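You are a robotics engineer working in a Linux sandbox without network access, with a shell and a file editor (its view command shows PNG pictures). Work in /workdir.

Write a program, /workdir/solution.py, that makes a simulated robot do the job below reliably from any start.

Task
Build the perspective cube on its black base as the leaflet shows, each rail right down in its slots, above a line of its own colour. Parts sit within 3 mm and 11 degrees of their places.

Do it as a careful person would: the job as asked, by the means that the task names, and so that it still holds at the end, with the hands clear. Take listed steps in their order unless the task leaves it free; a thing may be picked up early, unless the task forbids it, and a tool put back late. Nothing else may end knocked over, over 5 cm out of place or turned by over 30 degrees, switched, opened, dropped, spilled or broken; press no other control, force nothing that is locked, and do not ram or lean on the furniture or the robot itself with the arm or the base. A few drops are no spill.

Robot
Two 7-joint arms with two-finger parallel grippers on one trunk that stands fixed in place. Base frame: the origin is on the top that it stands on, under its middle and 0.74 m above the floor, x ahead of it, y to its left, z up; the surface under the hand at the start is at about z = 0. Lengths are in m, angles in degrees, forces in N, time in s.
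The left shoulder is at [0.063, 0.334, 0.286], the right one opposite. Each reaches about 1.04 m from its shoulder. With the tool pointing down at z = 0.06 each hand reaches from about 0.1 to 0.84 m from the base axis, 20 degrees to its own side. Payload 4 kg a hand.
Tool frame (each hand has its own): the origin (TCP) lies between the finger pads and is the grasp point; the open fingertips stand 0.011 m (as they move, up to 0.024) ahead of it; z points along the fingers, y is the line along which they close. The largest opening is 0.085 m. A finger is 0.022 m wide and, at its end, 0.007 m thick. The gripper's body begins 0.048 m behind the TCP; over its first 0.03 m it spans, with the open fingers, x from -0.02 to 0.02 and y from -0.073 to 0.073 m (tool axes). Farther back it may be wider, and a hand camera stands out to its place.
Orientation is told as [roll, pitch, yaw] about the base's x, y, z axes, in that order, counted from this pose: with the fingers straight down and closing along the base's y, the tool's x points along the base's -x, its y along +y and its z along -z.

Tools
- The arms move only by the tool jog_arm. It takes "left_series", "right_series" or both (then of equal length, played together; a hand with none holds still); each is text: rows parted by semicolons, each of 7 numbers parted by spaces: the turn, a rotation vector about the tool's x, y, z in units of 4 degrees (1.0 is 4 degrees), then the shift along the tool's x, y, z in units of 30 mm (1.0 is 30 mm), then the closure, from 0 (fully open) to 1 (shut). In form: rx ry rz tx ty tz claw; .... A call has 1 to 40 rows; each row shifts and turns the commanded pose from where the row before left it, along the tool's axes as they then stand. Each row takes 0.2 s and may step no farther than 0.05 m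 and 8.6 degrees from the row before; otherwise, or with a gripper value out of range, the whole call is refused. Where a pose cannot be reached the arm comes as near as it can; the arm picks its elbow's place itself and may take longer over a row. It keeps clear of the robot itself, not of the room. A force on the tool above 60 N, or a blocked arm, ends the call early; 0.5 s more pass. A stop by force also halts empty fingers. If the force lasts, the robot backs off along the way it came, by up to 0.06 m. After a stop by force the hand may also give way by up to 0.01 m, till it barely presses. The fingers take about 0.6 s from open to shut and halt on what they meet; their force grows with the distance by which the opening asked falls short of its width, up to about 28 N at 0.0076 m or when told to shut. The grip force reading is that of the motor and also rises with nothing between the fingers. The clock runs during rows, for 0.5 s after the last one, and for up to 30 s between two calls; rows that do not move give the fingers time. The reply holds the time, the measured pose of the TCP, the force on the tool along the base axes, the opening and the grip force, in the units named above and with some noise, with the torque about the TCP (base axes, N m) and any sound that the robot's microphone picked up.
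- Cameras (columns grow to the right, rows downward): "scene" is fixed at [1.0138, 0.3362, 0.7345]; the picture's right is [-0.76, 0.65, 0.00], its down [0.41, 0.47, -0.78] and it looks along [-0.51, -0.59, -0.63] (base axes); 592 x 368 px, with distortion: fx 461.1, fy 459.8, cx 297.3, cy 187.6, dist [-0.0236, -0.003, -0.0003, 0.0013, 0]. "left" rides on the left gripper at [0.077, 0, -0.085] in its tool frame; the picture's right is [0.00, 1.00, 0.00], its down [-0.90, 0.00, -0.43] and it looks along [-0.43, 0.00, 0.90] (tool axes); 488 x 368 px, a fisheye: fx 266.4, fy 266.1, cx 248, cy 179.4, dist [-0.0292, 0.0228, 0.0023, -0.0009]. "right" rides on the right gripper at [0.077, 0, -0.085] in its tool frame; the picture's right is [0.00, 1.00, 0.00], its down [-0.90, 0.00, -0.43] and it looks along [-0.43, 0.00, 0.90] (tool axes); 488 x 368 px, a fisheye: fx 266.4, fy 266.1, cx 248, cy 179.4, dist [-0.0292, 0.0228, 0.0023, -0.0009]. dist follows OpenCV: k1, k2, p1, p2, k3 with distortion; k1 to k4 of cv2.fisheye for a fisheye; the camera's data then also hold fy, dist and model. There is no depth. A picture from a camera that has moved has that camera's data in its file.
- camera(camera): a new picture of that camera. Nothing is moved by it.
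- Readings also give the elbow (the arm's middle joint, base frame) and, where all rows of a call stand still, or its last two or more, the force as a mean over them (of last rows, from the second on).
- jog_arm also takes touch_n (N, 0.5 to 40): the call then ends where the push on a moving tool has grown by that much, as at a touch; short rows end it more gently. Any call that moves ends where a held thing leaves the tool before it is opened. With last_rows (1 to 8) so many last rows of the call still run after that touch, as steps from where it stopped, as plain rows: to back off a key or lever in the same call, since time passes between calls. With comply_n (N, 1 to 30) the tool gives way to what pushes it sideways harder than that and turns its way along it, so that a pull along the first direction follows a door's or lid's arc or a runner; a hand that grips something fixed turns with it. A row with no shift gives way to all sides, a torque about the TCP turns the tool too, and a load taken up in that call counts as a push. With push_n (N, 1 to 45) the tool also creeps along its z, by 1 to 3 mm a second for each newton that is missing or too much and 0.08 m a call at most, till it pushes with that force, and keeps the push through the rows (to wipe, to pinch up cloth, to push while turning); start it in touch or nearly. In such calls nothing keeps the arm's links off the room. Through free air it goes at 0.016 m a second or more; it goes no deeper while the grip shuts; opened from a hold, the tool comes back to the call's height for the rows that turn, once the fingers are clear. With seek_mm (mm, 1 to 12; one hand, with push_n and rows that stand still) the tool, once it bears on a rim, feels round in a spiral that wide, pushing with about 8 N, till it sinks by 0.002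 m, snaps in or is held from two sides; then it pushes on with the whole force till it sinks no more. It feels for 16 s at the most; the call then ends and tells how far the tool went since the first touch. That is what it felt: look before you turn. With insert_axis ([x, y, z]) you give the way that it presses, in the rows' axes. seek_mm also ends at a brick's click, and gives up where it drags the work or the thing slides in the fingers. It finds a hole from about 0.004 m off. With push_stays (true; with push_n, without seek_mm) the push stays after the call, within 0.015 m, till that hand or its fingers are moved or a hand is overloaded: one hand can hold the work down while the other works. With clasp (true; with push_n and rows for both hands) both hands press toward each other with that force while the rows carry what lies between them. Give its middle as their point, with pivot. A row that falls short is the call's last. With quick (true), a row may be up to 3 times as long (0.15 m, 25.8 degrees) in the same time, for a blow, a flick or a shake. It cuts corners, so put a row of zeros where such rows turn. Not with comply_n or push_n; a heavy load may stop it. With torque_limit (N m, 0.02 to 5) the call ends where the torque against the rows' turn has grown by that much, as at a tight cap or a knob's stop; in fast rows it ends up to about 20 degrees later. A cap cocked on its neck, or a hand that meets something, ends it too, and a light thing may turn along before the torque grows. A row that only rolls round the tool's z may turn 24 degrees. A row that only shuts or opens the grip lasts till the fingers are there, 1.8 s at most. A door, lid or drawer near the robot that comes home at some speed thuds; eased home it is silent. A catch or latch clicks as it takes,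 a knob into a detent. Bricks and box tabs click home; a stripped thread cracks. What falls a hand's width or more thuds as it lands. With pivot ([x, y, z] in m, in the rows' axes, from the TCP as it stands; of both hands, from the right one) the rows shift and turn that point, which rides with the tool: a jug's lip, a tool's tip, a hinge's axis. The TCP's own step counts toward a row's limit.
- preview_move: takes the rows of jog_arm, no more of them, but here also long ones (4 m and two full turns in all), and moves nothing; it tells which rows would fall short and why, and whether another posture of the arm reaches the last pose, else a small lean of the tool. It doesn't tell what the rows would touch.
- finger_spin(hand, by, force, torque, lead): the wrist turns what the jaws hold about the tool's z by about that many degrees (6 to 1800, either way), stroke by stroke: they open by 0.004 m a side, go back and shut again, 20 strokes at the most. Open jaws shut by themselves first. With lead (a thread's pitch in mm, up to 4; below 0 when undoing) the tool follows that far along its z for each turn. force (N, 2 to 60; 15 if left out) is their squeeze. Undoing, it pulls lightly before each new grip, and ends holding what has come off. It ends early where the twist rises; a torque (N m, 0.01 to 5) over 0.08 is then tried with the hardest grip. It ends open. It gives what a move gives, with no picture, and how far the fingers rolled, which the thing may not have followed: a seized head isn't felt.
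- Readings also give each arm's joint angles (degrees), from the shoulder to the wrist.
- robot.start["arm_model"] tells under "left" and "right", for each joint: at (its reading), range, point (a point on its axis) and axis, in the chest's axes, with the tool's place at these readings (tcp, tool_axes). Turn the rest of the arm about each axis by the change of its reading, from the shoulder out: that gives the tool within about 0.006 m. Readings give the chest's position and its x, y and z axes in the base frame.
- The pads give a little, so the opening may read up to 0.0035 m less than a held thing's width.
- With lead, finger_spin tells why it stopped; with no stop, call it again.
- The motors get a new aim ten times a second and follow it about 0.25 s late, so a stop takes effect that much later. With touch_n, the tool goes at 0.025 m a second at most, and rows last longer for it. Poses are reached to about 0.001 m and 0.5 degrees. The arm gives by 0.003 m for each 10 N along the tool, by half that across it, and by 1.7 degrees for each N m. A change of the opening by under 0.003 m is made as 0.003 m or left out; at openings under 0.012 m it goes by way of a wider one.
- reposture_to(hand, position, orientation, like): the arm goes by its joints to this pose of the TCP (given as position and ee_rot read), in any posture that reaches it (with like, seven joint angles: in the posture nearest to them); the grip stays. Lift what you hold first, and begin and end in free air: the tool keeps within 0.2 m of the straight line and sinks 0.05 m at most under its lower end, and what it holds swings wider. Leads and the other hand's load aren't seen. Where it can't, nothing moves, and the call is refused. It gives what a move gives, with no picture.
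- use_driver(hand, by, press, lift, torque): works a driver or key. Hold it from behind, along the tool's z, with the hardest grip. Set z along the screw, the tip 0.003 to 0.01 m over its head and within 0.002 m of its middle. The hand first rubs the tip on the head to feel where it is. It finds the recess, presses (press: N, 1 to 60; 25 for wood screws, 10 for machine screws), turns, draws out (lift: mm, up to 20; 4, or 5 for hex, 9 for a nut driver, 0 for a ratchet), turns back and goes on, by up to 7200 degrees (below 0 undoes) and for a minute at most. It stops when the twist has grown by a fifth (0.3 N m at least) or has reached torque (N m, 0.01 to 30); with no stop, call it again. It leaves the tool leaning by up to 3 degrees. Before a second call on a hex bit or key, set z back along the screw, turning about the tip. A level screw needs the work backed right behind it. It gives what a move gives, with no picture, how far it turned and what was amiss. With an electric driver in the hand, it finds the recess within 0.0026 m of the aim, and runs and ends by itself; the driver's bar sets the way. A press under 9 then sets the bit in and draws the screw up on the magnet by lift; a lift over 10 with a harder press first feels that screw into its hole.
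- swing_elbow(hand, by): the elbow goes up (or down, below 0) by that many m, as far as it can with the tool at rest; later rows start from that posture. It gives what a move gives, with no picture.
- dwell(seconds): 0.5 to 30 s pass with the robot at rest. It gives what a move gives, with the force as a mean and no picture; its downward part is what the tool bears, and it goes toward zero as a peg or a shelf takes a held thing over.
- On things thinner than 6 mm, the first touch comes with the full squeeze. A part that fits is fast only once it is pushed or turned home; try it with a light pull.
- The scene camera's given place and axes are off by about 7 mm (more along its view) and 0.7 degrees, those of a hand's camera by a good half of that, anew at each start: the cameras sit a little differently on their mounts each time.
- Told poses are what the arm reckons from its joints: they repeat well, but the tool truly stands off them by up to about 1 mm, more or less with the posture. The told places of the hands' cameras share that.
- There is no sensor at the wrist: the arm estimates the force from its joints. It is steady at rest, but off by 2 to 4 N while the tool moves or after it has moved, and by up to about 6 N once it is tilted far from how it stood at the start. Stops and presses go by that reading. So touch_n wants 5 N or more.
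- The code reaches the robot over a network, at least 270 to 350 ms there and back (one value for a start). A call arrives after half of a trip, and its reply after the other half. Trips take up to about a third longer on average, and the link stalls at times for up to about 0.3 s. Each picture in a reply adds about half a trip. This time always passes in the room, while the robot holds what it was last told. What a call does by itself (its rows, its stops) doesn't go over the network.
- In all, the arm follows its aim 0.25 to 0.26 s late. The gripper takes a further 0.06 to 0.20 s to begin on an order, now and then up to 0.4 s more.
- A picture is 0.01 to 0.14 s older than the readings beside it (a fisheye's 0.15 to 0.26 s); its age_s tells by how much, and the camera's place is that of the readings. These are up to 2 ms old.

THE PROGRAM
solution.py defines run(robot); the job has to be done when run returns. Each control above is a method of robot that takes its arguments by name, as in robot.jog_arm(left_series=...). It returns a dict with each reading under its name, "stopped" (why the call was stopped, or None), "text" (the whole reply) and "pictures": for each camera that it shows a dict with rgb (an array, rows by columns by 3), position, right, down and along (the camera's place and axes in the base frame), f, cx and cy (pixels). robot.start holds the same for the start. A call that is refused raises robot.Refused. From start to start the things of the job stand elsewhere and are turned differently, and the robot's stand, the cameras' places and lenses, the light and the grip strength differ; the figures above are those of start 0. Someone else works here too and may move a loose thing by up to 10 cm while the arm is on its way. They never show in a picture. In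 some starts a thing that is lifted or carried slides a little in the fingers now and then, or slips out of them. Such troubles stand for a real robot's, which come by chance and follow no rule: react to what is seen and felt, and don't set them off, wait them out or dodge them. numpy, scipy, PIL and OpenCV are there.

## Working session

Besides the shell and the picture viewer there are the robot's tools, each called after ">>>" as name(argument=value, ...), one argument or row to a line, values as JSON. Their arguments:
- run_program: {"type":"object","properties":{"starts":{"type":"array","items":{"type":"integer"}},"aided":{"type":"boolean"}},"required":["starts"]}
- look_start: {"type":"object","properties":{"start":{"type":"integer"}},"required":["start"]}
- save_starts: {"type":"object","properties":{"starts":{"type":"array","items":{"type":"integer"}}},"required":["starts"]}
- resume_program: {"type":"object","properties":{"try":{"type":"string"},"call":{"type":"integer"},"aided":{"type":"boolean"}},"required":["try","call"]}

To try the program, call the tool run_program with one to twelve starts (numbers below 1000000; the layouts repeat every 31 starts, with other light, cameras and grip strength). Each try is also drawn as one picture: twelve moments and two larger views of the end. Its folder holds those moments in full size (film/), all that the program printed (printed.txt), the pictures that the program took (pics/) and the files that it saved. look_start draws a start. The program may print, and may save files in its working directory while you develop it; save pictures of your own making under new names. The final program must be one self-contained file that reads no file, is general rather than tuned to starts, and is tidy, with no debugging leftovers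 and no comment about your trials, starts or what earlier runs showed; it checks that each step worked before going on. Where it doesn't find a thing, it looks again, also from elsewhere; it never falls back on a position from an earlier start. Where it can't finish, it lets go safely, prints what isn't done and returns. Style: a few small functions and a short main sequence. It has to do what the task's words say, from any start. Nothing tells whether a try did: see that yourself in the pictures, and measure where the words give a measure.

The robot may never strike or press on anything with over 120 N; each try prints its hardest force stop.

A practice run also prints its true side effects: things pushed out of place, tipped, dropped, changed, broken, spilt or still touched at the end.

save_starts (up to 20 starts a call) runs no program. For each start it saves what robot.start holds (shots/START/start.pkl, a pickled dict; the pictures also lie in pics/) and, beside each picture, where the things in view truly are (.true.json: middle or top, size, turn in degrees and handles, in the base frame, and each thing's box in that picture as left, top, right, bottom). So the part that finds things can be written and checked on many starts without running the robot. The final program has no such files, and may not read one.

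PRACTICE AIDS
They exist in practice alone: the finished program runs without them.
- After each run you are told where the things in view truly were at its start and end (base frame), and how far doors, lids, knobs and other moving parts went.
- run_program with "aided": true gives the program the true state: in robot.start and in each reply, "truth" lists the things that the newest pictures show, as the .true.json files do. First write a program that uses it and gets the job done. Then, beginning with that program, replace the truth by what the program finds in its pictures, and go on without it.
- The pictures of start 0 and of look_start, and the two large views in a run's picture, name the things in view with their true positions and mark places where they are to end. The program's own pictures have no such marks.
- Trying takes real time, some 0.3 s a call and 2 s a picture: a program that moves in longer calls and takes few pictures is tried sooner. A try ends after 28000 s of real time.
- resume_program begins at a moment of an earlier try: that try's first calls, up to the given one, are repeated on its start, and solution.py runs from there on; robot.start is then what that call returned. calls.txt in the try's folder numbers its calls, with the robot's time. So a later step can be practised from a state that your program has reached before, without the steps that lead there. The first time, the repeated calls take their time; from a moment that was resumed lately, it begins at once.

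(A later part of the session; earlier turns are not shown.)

View /workdir/v/m1.png

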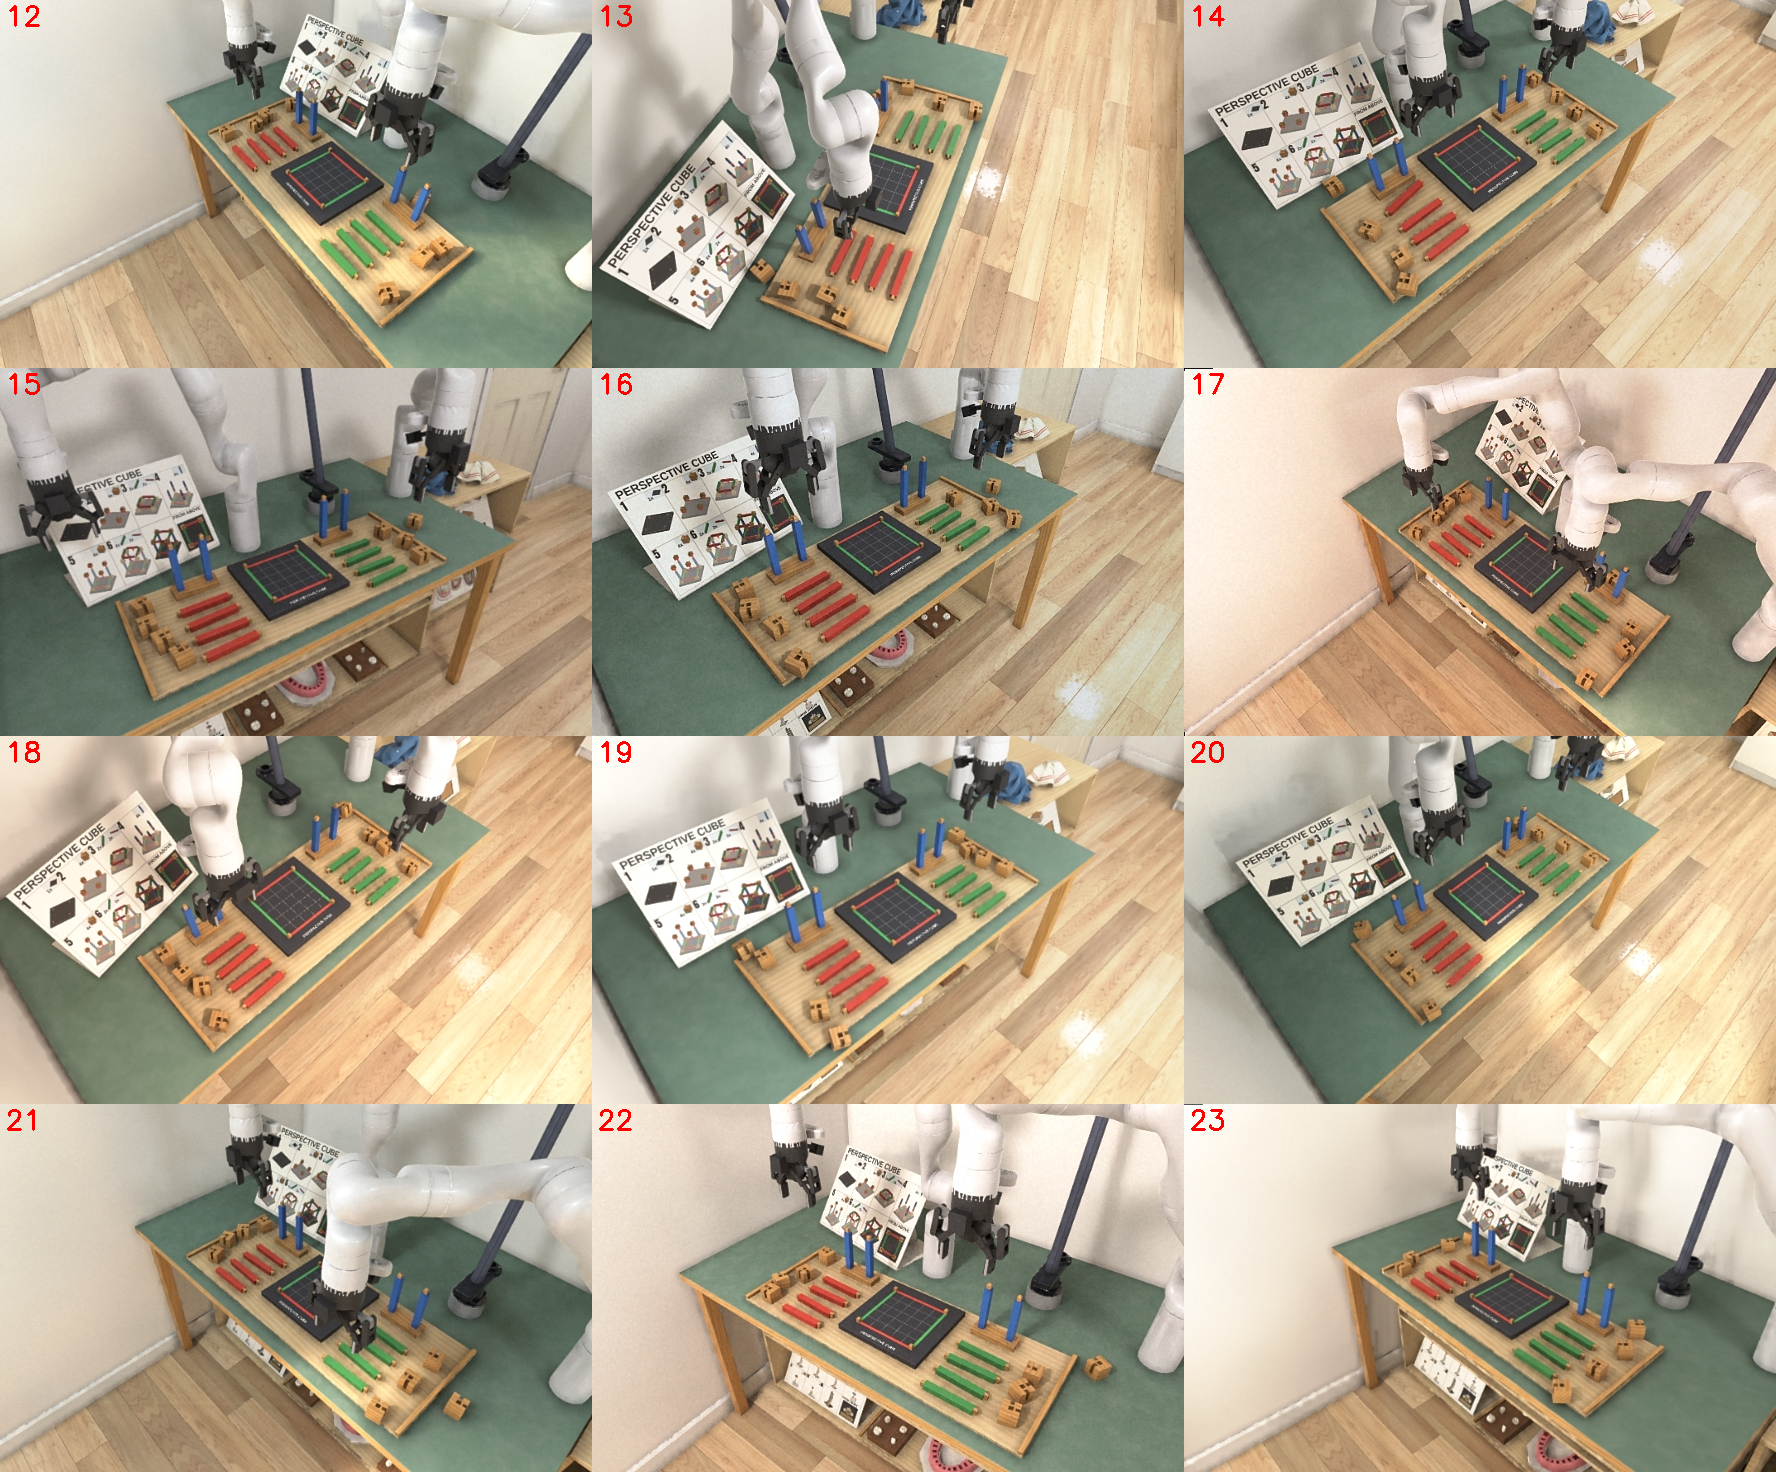

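View /workdir/v/m2.png

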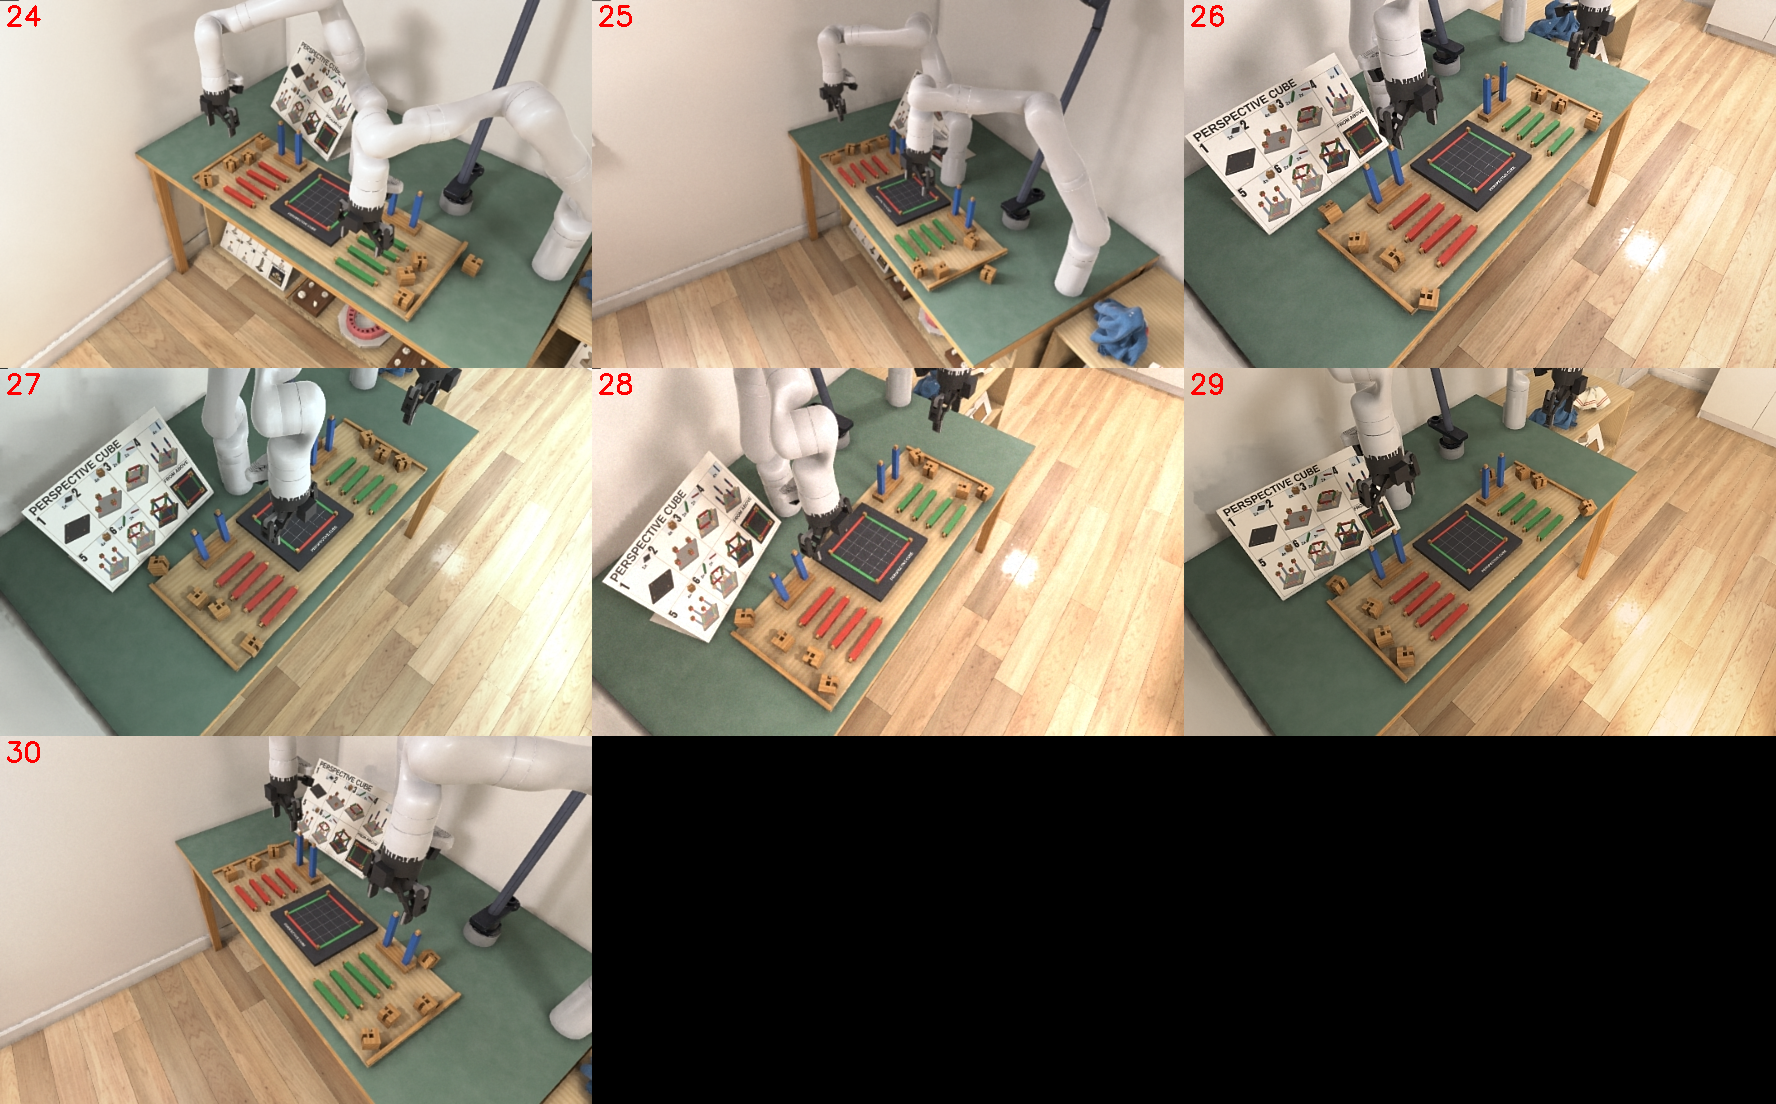

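```bash
cd /workdir; cat > lib0.py <<'EOF'
import numpy as np, time, pickle
from scipy.spatial.transform import Rotation as Rot
R0=np.diag([-1.,1,-1])
def rot(yaw=0,pitch=0,roll=0): return Rot.from_euler('xyz',[roll,pitch,yaw],degrees=True).as_matrix()@R0
class Arm:
    def __init__(s,robot,side):
        s.r=robot; s.side=side; st=robot.start
        s.p=np.array(st[side+'_position'],float); e=st[side+'_ee_rot']; s.R=rot(e[2],e[1],e[0]); s.claw=0; s.last=st
    def rows(s,p,R,step=0.045,astep=8,claw=None):
        if claw is not None: s.claw=claw
        rv=Rot.from_matrix(s.R.T@R).as_rotvec(); d=np.array(p)-s.p
        n=max(1,int(np.ceil(max(np.linalg.norm(d)/step,np.degrees(np.linalg.norm(rv))/astep))))
        out=[]
        for i in range(n):
            t=s.R.T@d/n
            out.append(list(np.degrees(rv/n)/4)+list(t/0.03)+[s.claw])
            s.R=s.R@Rot.from_rotvec(rv/n).as_matrix()
        s.p=np.array(p,float)
        return out
    def send(s,rows,**k):
        t=time.time()
        for i in range(0,len(rows),40):
            s.last=s.r.jog_arm(**{s.side+'_series':';'.join(' '.join('%.5f'%v for v in r) for r in rows[i:i+40])},**k)
        l=s.last
        print('%s t=%.1f real=%.1f cmd'%(s.side,l['clock'],time.time()-t),np.round(s.p,4),'got',l[s.side+'_position'],l[s.side+'_ee_rot'],'F',l[s.side+'_contact_force'],'w',l[s.side+'_width'],l[s.side+'_grasp_force'],l[s.side+'_joint angles'],l['stopped'],list(l.get('pictures',{})))
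        return l
    def go(s,p,R=None,**k):
        kk={a:k.pop(a) for a in ('step','astep','claw') if a in k}
        return s.send(s.rows(p,s.R if R is None else R,**kk),**k)
EOF
cat lib0.py > solution.py; cat >> solution.py <<'EOF'
def run(robot):
    a=Arm(robot,'right'); log=[]
    def snap(n):
        t=time.time(); r=robot.camera(camera='right'); print('cam',n,time.time()-t,list(r['pictures']), [k for k in r]); log.append((n,r)); return r
    l=a.go([0.48,-0.30,0.25],rot()); print(l['text']); 
    print(snap('base')['text'])
    a.go([0.44,-0.27,0.12]); snap('base2')
    a.go([0.40,-0.342,0.06]); snap('peg')
    a.go([0.40,-0.342,0.25])
    a.go([0.50,-0.502,0.15]); snap('rails')
    a.go([0.52,-0.57,0.07]); snap('rails2')
    a.go([0.535,-0.632,0.08]); snap('block')
    a.go([0.6,-0.632,0.08]); snap('block2')
    a.go([0.46,-0.65,0.08]); snap('block3')
    a.go([0.46,-0.65,0.25])
    a.go([0.33,-0.50,0.22]); snap('posts')
    a.go([0.40,-0.55,0.25])
    print(robot.preview_move(right_series='0 0 45 0 0 0 0')['text'])
    print(robot.preview_move(right_series='0 0 -45 0 0 0 0')['text'])
    a.go([0.40,-0.55,0.25],rot(-90))
    a.go([0.40,-0.55,0.25],rot(-170)); snap('leaf')
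    a.go([0.36,-0.55,0.21],rot(-170,-35)); snap('leaf2')
    a.go([0.40,-0.55,0.25],rot(-170))
    pickle.dump(log,open('log.pkl','wb'))
EOF
```

```text
(no output)
```

>>> run_program(
  starts=[0],
  aided=true,
)

```text
start 0: the program ran to its end; ended at 38 s after 29 calls; force stops 0; side effects: none; picture: runs/003_start0/film.png
truly, at the start (base frame, m): corner block middle [0.535, -0.632, 0.029], turned -90.0 degrees; corner block middle [0.461, -0.653, 0.029], turned 112.0 degrees; corner block middle [0.391, -0.653, 0.029], turned 42.0 degrees; corner block middle [0.295, -0.632, 0.029], turned 174.0 degrees; corner block middle [0.535, 0.098, 0.029], turned -2.0 degrees; corner block middle [0.438, 0.099, 0.029], turned 12.0 degrees; corner block middle [0.375, 0.098, 0.029], turned -175.0 degrees; corner block middle [0.253, 0.082, 0.029], turned -104.0 degrees; red rail middle [0.545, -0.502, 0.018], turned -89.0 degrees; red rail middle [0.49, -0.502, 0.018], turned -92.0 degrees; red rail middle [0.435, -0.502, 0.018], turned -88.0 degrees; red rail middle [0.38, -0.502, 0.018], turned -91.0 degrees; green rail middle [0.545, -0.032, 0.018], turned -89.0 degrees; green rail middle [0.49, -0.032, 0.018], turned -92.0 degrees; green rail middle [0.435, -0.032, 0.018], turned -88.0 degrees; green rail middle [0.38, -0.032, 0.018], turned -91.0 degrees
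truly, at the end (base frame, m): corner block middle [0.535, -0.632, 0.029], turned -90.0 degrees; corner block middle [0.461, -0.653, 0.029], turned 112.0 degrees; corner block middle [0.391, -0.653, 0.029], turned 42.0 degrees; corner block middle [0.295, -0.632, 0.029], turned 174.0 degrees; corner block middle [0.535, 0.098, 0.029], turned -2.0 degrees; corner block middle [0.438, 0.099, 0.029], turned 12.0 degrees; corner block middle [0.375, 0.098, 0.029], turned -175.0 degrees; corner block middle [0.253, 0.082, 0.029], turned -104.0 degrees; red rail middle [0.545, -0.502, 0.018], turned -89.0 degrees; red rail middle [0.49, -0.502, 0.018], turned -92.0 degrees; red rail middle [0.435, -0.502, 0.018], turned -88.0 degrees; red rail middle [0.38, -0.502, 0.018], turned -91.0 degrees; green rail middle [0.545, -0.032, 0.018], turned -89.0 degrees; green rail middle [0.49, -0.032, 0.018], turned -92.0 degrees; green rail middle [0.435, -0.032, 0.018], turned -88.0 degrees; green rail middle [0.38, -0.032, 0.018], turned -91.0 degrees
0.08 ] got [0.5352, -0.6313, 0.0804] [0.1, 0.1, 0.0] F [-2.0, 1.2, 0.6] w 0.0853 0.1 [-13.6, 50.6, 35.8, 79.5, -31.4, 60.1, -124.8] None []
cam block 0.7767140865325928 ['right'] ['stopped', 'text', 'taken', 'truth', 'pictures']
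right t=17.1 real=0.8 cmd [ 0.6   -0.632  0.08 ] got [0.5998, -0.631, 0.0795] [-0.1, 0.3, 0.0] F [-1.9, 2.1, 1.0] w 0.0853 0.1 [-13.4, 57.1, 35.9, 64.4, -31.8, 67.9, -132.0] None []
cam block2 0.8319292068481445 ['right'] ['stopped', 'text', 'taken', 'truth', 'pictures']
right t=19.5 real=1.2 cmd [ 0.46 -0.65  0.08] got [0.4603, -0.649, 0.0806] [0.0, -0.1, -0.1] F [-2.0, 1.0, 0.6] w 0.0853 0.1 [-17.3, 45.2, 35.9, 91.7, -31.3, 53.4, -115.8] None []
cam block3 0.7346220016479492 ['right'] ['stopped', 'text', 'taken', 'truth', 'pictures']
right t=22.5 real=1.4 cmd [ 0.46 -0.65  0.25] got [0.4605, -0.6505, 0.2488] [0.0, 0.1, 0.0] F [-1.5, 2.0, 1.5] w 0.0853 0.1 [-14.6, 34.1, 42.3, 77.6, -22.7, 77.0, -122.9] None []
right t=25.2 real=1.5 cmd [ 0.33 -0.5   0.22] got [0.3311, -0.5, 0.2201] [0.0, 0.0, 0.0] F [-1.7, -1.2, -0.6] w 0.0853 0.0 [8.4, 9.2, 46.9, 116.7, -7.9, 57.2, -137.6] None []
cam posts 0.6806559562683105 ['right'] ['stopped', 'text', 'taken', 'truth', 'pictures']
right t=27.9 real=1.2 cmd [ 0.4  -0.55  0.25] got [0.3994, -0.5501, 0.2502] [0.0, 0.0, 0.0] F [-0.1, 1.6, 1.0] w 0.0853 0.1 [1.0, 19.5, 46.0, 99.3, -15.0, 67.6, -130.9] None []
right hand would fall short: row 1 (row 1: joint 6, 7 at its end (1 is at the shoulder); short by 0.001 m and 82.0 degrees; another posture of the arm reaches the last pose)
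every row is in reach
right t=31.8 real=1.7 cmd [ 0.4  -0.55  0.25] got [0.4001, -0.5494, 0.2502] [0.1, -0.4, -90.2] F [-0.5, 1.7, 2.0] w 0.0853 0.0 [15.7, 61.1, 113.3, 100.0, -56.6, 104.5, -175.4] None []
right t=33.3 real=0.7 cmd [ 0.4  -0.55  0.25] got [0.3987, -0.5497, 0.2497] [0.1, -0.2, -97.5] F [0.5, 0.0, 0.9] w 0.0853 0.0 [10.4, 70.9, 123.9, 100.0, -62.3, 117.4, -175.1] None []
cam leaf 0.8742568492889404 ['right'] ['stopped', 'text', 'taken', 'truth', 'pictures']
right t=35.7 real=1.0 cmd [ 0.36 -0.55  0.21] got [0.3868, -0.5879, 0.2095] [0.2, -35.0, -97.8] F [-2.0, 4.0, 0.9] w 0.0853 0.1 [18.7, 97.7, 143.2, 117.0, -72.3, 105.4, -175.4] None []
cam leaf2 0.6995511054992676 ['right'] ['stopped', 'text', 'taken', 'truth', 'pictures']
right t=38.1 real=1.0 cmd [ 0.4  -0.55  0.25] got [0.3989, -0.5502, 0.2498] [0.1, -0.2, -97.7] F [-0.5, -0.7, 0.5] w 0.0853 0.0 [10.5, 70.7, 123.7, 99.9, -62.2, 117.1, -175.6] None []
```

```bash
cd /workdir; ls -R runs/003_start0; cat runs/003_start0/printed.txt | cut -c1-330; cat runs/003_start0/calls.txt | cut -c1-200
```

```text
runs/003_start0:
calls.txt
film
film.png
log.pkl
pics
printed.txt
solution.py

runs/003_start0/film:
00_0s.png
01_6s.png
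02_6s.png
03_11s.png
04_17s.png
05_17s.png
06_23s.png
07_23s.png
08_28s.png
09_33s.png
10_33s.png
11_38s.png

runs/003_start0/pics:
000_left.json
000_left.png
000_right.json
000_right.png
000_scene.json
000_scene.png
002_right.json
002_right.png
004_right.json
004_right.png
007_right.json
007_right.png
011_right.json
011_right.png
013_right.json
013_right.png
015_right.json
015_right.png
018_right.json
018_right.png
020_right.json
020_right.png
024_right.json
024_right.png
032_right.json
032_right.png
034_right.json
034_right.png
right t=2.1 real=1.2 cmd [ 0.48 -0.3   0.25] got [0.48, -0.2995, 0.2499] [-0.2, 0.1, -0.1] F [-1.2, -0.5, 0.5] w 0.0853 0.1 [22.7, 19.1, 25.3, 95.7, -8.5, 67.2, -175.5] None []
clock: 2.1
left_position: [0.4594, -0.0186, 0.363]
left_ee_rot: [0.0, 0.0, 0.0]
left_contact_force: [-0.2, -0.1, 0.1]
left_torque: [0.02, -0.03, 0.0]
left_width: 0.0853
left_grasp_force: 0.1
left_joint angles: [35.1, 31.8, -12.5, 53.8, 6.6, 95.1, 134.8]
left_elbow: [0.2431, 0.2082, 0.6441]
right_position: [0.48, -0.2995, 0.2499]
right_ee_rot: [-0.2, 0.1, -0.1]
right_contact_force: [-1.2, -0.5, 0.5]
right_torque: [0.2, -0.3, 0.12]
right_width: 0.0853
right_grasp_force: 0.1
right_joint angles: [22.7, 19.1, 25.3, 95.7, -8.5, 67.2, -175.5]
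right_elbow: [0.192, -0.281, 0.6831]
right joints allow a turn about the tool's z of: [0.0, -360.0]
chest position: [-0.0001, 0.0, 0.2858]
chest axes: [[1.0, 0.0, 0.0], [0.0, 1.0, 0.0], [0.0, 0.0, 1.0]]
cam base 0.8112494945526123 ['right'] ['stopped', 'text', 'taken', 'truth', 'pictures']
taken
right t=4.3 real=1.0 cmd [ 0.44 -0.27  0.12] got [0.4401, -0.2705, 0.1198] [-0.1, 0.0, 0.0] F [-1.0, 0.9, 1.1] w 0.0853 0.1 [36.0, 28.2, 37.5, 114.9, -24.0, 44.6, -164.4] None []
cam base2 0.8675954341888428 ['right'] ['stopped', 'text', 'taken', 'truth', 'pictures']
right t=6.3 real=0.9 cmd [ 0.4   -0.342  0.06 ] got [0.4001, -0.342, 0.0597] [0.1, 0.0, 0.0] F [-0.7, 0.5, 2.1] w 0.0853 0.2 [20.2, 31.4, 30.5, 126.2, -32.1, 30.0, -145.1] None []
cam peg 0.8085644245147705 ['right'] ['stopped', 'text', 'taken', 'truth', 'pictures']
right t=8.7 real=1.1 cmd [ 0.4   -0.342  0.25 ] got [0.3995, -0.3418, 0.2501] [0.0, -0.1, 0.0] F [-0.2, 1.9, 0.2] w 0.0853 0.1 [37.9, 9.4, 46.6, 110.1, -7.6, 63.5, -168.3] None []
right t=11.3 real=1.4 cmd [ 0.5   -0.502  0.15 ] got [0.5004, -0.5005, 0.1506] [0.0, 0.0, 0.0] F [-1.5, -0.3, 0.2] w 0.0853 0.0 [4.4, 35.2, 40.2, 96.0, -25.9, 58.4, -135.6] None []
cam rails 0.882587194442749 ['right'] ['stopped', 'text', 'taken', 'truth', 'pictures']
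right t=13.4 real=0.9 cmd [ 0.52 -0.57  0.07] got [0.5206, -0.5698, 0.0694] [0.1, 0.1, 0.0] F [-0.5, -0.1, 0.2] w 0.0853 0.0 [-6.8, 47.1, 35.5, 90.2, -32.0, 53.4, -126.8] None []
cam rails2 0.6873595714569092 ['right'] ['stopped', 'text', 'taken', 'truth', 'pictures']
right t=15.2 real=0.8 cmd [ 0.535 -0.632  0.08 ] got [0.5352, -0.6313, 0.0804] [0.1, 0.1, 0.0] F [-2.0, 1.2, 0.6] w 0.0853 0.1 [-13.6, 50.6, 35.8, 79.5, -31.4, 60.1, -124.8] None []
cam block 0.7767140865325928 ['right'] ['stopped', 'text', 'taken', 'truth', 'pictures']
right t=17.1 real=0.8 cmd [ 0.6   -0.632  0.08 ] got [0.5998, -0.631, 0.0795] [-0.1, 0.3, 0.0] F [-1.9, 2.1, 1.0] w 0.0853 0.1 [-13.4, 57.1, 35.9, 64.4, -31.8, 67.9, -132.0] None []
cam block2 0.8319292068481445 ['right'] ['stopped', 'text', 'taken', 'truth', 'pictures']
right t=19.5 real=1.2 cmd [ 0.46 -0.65  0.08] got [0.4603, -0.649, 0.0806] [0.0, -0.1, -0.1] F [-2.0, 1.0, 0.6] w 0.0853 0.1 [-17.3, 45.2, 35.9, 91.7, -31.3, 53.4, -115.8] None []
cam block3 0.7346220016479492 ['right'] ['stopped', 'text', 'taken', 'truth', 'pictures']
right t=22.5 real=1.4 cmd [ 0.46 -0.65  0.25] got [0.4605, -0.6505, 0.2488] [0.0, 0.1, 0.0] F [-1.5, 2.0, 1.5] w 0.0853 0.1 [-14.6, 34.1, 42.3, 77.6, -22.7, 77.0, -122.9] None []
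right t=25.2 real=1.5 cmd [ 0.33 -0.5   0.22] got [0.3311, -0.5, 0.2201] [0.0, 0.0, 0.0] F [-1.7, -1.2, -0.6] w 0.0853 0.0 [8.4, 9.2, 46.9, 116.7, -7.9, 57.2, -137.6] None []
cam posts 0.6806559562683105 ['right'] ['stopped', 'text', 'taken', 'truth', 'pictures']
right t=27.9 real=1.2 cmd [ 0.4  -0.55  0.25] got [0.3994, -0.5501, 0.2502] [0.0, 0.0, 0.0] F [-0.1, 1.6, 1.0] w 0.0853 0.1 [1.0, 19.5, 46.0, 99.3, -15.0, 67.6, -130.9] None []
right hand would fall short: row 1 (row 1: joint 6, 7 at its end (1 is at the shoulder); short by 0.001 m and 82.0 degrees; another posture of the arm reaches the last pose)
every row is in reach
right t=31.8 real=1.7 cmd [ 0.4  -0.55  0.25] got [0.4001, -0.5494, 0.2502] [0.1, -0.4, -90.2] F [-0.5, 1.7, 2.0] w 0.0853 0.0 [15.7, 61.1, 113.3, 100.0, -56.6, 104.5, -175.4] None []
right t=33.3 real=0.7 cmd [ 0.4  -0.55  0.25] got [0.3987, -0.5497, 0.2497] [0.1, -0.2, -97.5] F [0.5, 0.0, 0.9] w 0.0853 0.0 [10.4, 70.9, 123.9, 100.0, -62.3, 117.4, -175.1] None []
cam leaf 0.8742568492889404 ['right'] ['stopped', 'text', 'taken', 'truth', 'pictures']
right t=35.7 real=1.0 cmd [ 0.36 -0.55  0.21] got [0.3868, -0.5879, 0.2095] [0.2, -35.0, -97.8] F [-2.0, 4.0, 0.9] w 0.0853 0.1 [18.7, 97.7, 143.2, 117.0, -72.3, 105.4, -175.4] None []
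cam leaf2 0.6995511054992676 ['right'] ['stopped', 'text', 'taken', 'truth', 'pictures']
right t=38.1 real=1.0 cmd [ 0.4  -0.55  0.25] got [0.3989, -0.5502, 0.2498] [0.1, -0.2, -97.7] F [-0.5, -0.7, 0.5] w 0.0853 0.0 [10.5, 70.7, 123.7, 99.9, -62.2, 117.1, -175.6] None []
1 2.1 s jog_arm
2 2.5 s camera
3 4.3 s jog_arm
4 4.7 s camera
5 6.3 s jog_arm
6 6.7 s camera
7 8.7 s jog_arm
8 11.3 s jog_arm
9 11.8 s camera
10 13.4 s jog_arm
11 13.7 s camera
12 15.2 s jog_arm
13 15.6 s camera
14 17.1 s jog_arm
15 17.5 s camera
16 19.5 s jog_arm
17 19.9 s camera
18 22.5 s jog_arm
19 25.2 s jog_arm
20 25.5 s camera
21 27.9 s jog_arm
22 28.2 s preview_move
23 28.6 s preview_move
24 31.8 s jog_arm
25 33.3 s jog_arm
26 33.7 s camera
27 35.7 s jog_arm
28 36.1 s camera
29 38.1 s jog_arm
```

View /workdir/runs/003_start0/film.png

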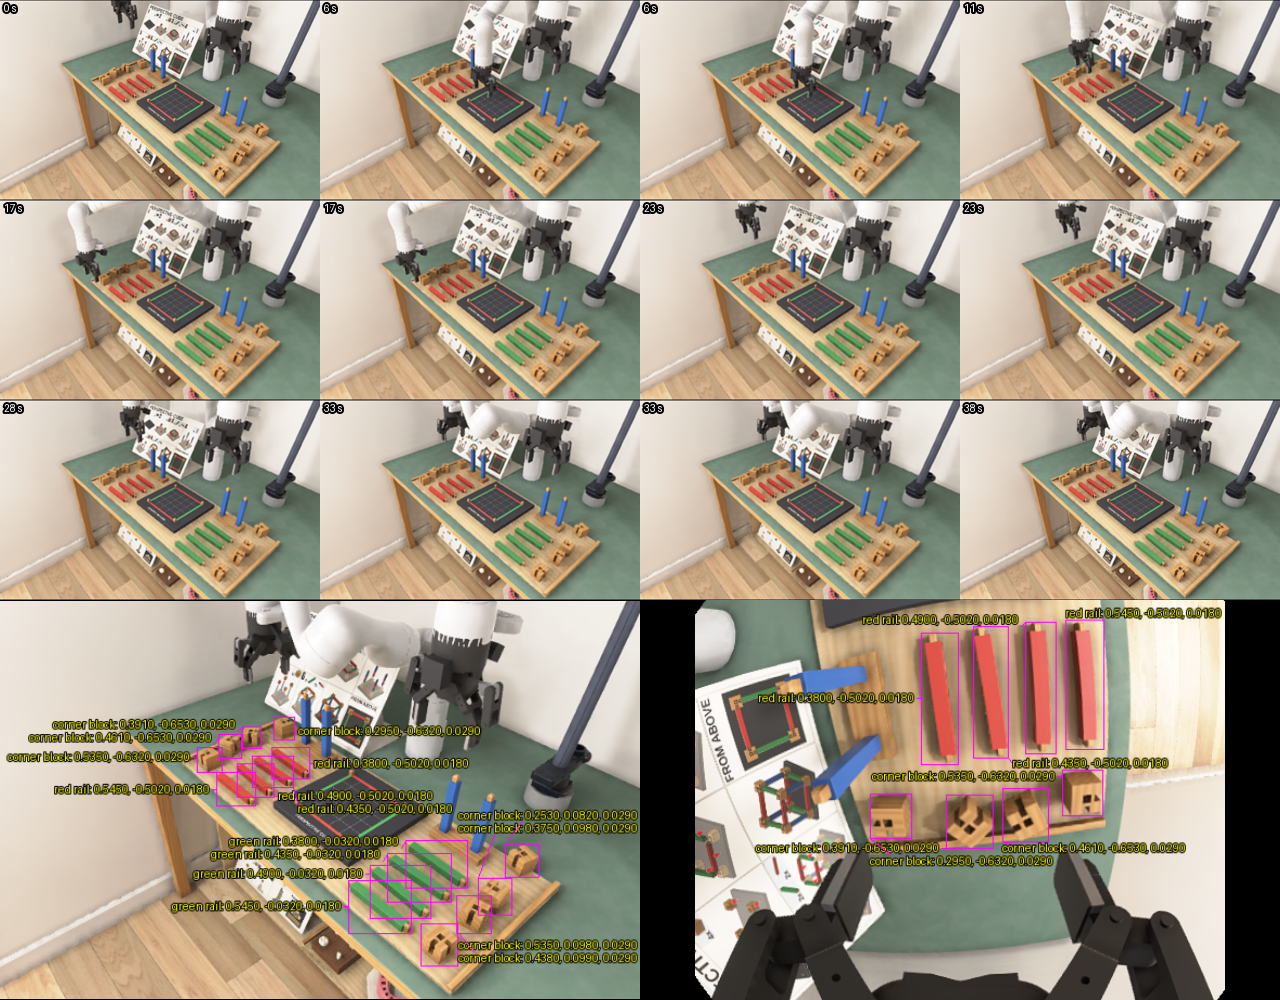

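```bash
cd /workdir; cat > mont.py <<'EOF'
import cv2,sys,numpy as np
# usage: mont.py out scale cols files...
out,sc,cols=sys.argv[1],float(sys.argv[2]),int(sys.argv[3])
ims=[]
for f in sys.argv[4:]:
    crop=None
    if ':' in f: f,c=f.split(':'); crop=list(map(int,c.split(',')))
    im=cv2.imread(f)
    if crop: im=im[crop[1]:crop[3],crop[0]:crop[2]]
    im=cv2.resize(im,None,fx=sc,fy=sc,interpolation=cv2.INTER_CUBIC)
    cv2.putText(im,f.split('/')[-1][:-4],(3,14),0,0.5,(0,255,255),1); ims.append(im)
h=max(i.shape[0] for i in ims); w=max(i.shape[1] for i in ims)
ims=[cv2.copyMakeBorder(i,0,h-i.shape[0],0,w-i.shape[1],0) for i in ims]
while len(ims)%cols: ims.append(ims[0]*0)
cv2.imwrite(out,np.vstack([np.hstack(ims[k:k+cols]) for k in range(0,len(ims),cols)]))
EOF
P=runs/003_start0/pics; python3 mont.py v/a.png 2 2 $P/002_right.png $P/004_right.png $P/007_right.png $P/013_right.png;  python3 mont.py v/b.png 2 2 $P/015_right.png $P/018_right.png $P/020_right.png $P/024_right.png
```

```text
(no output)
```

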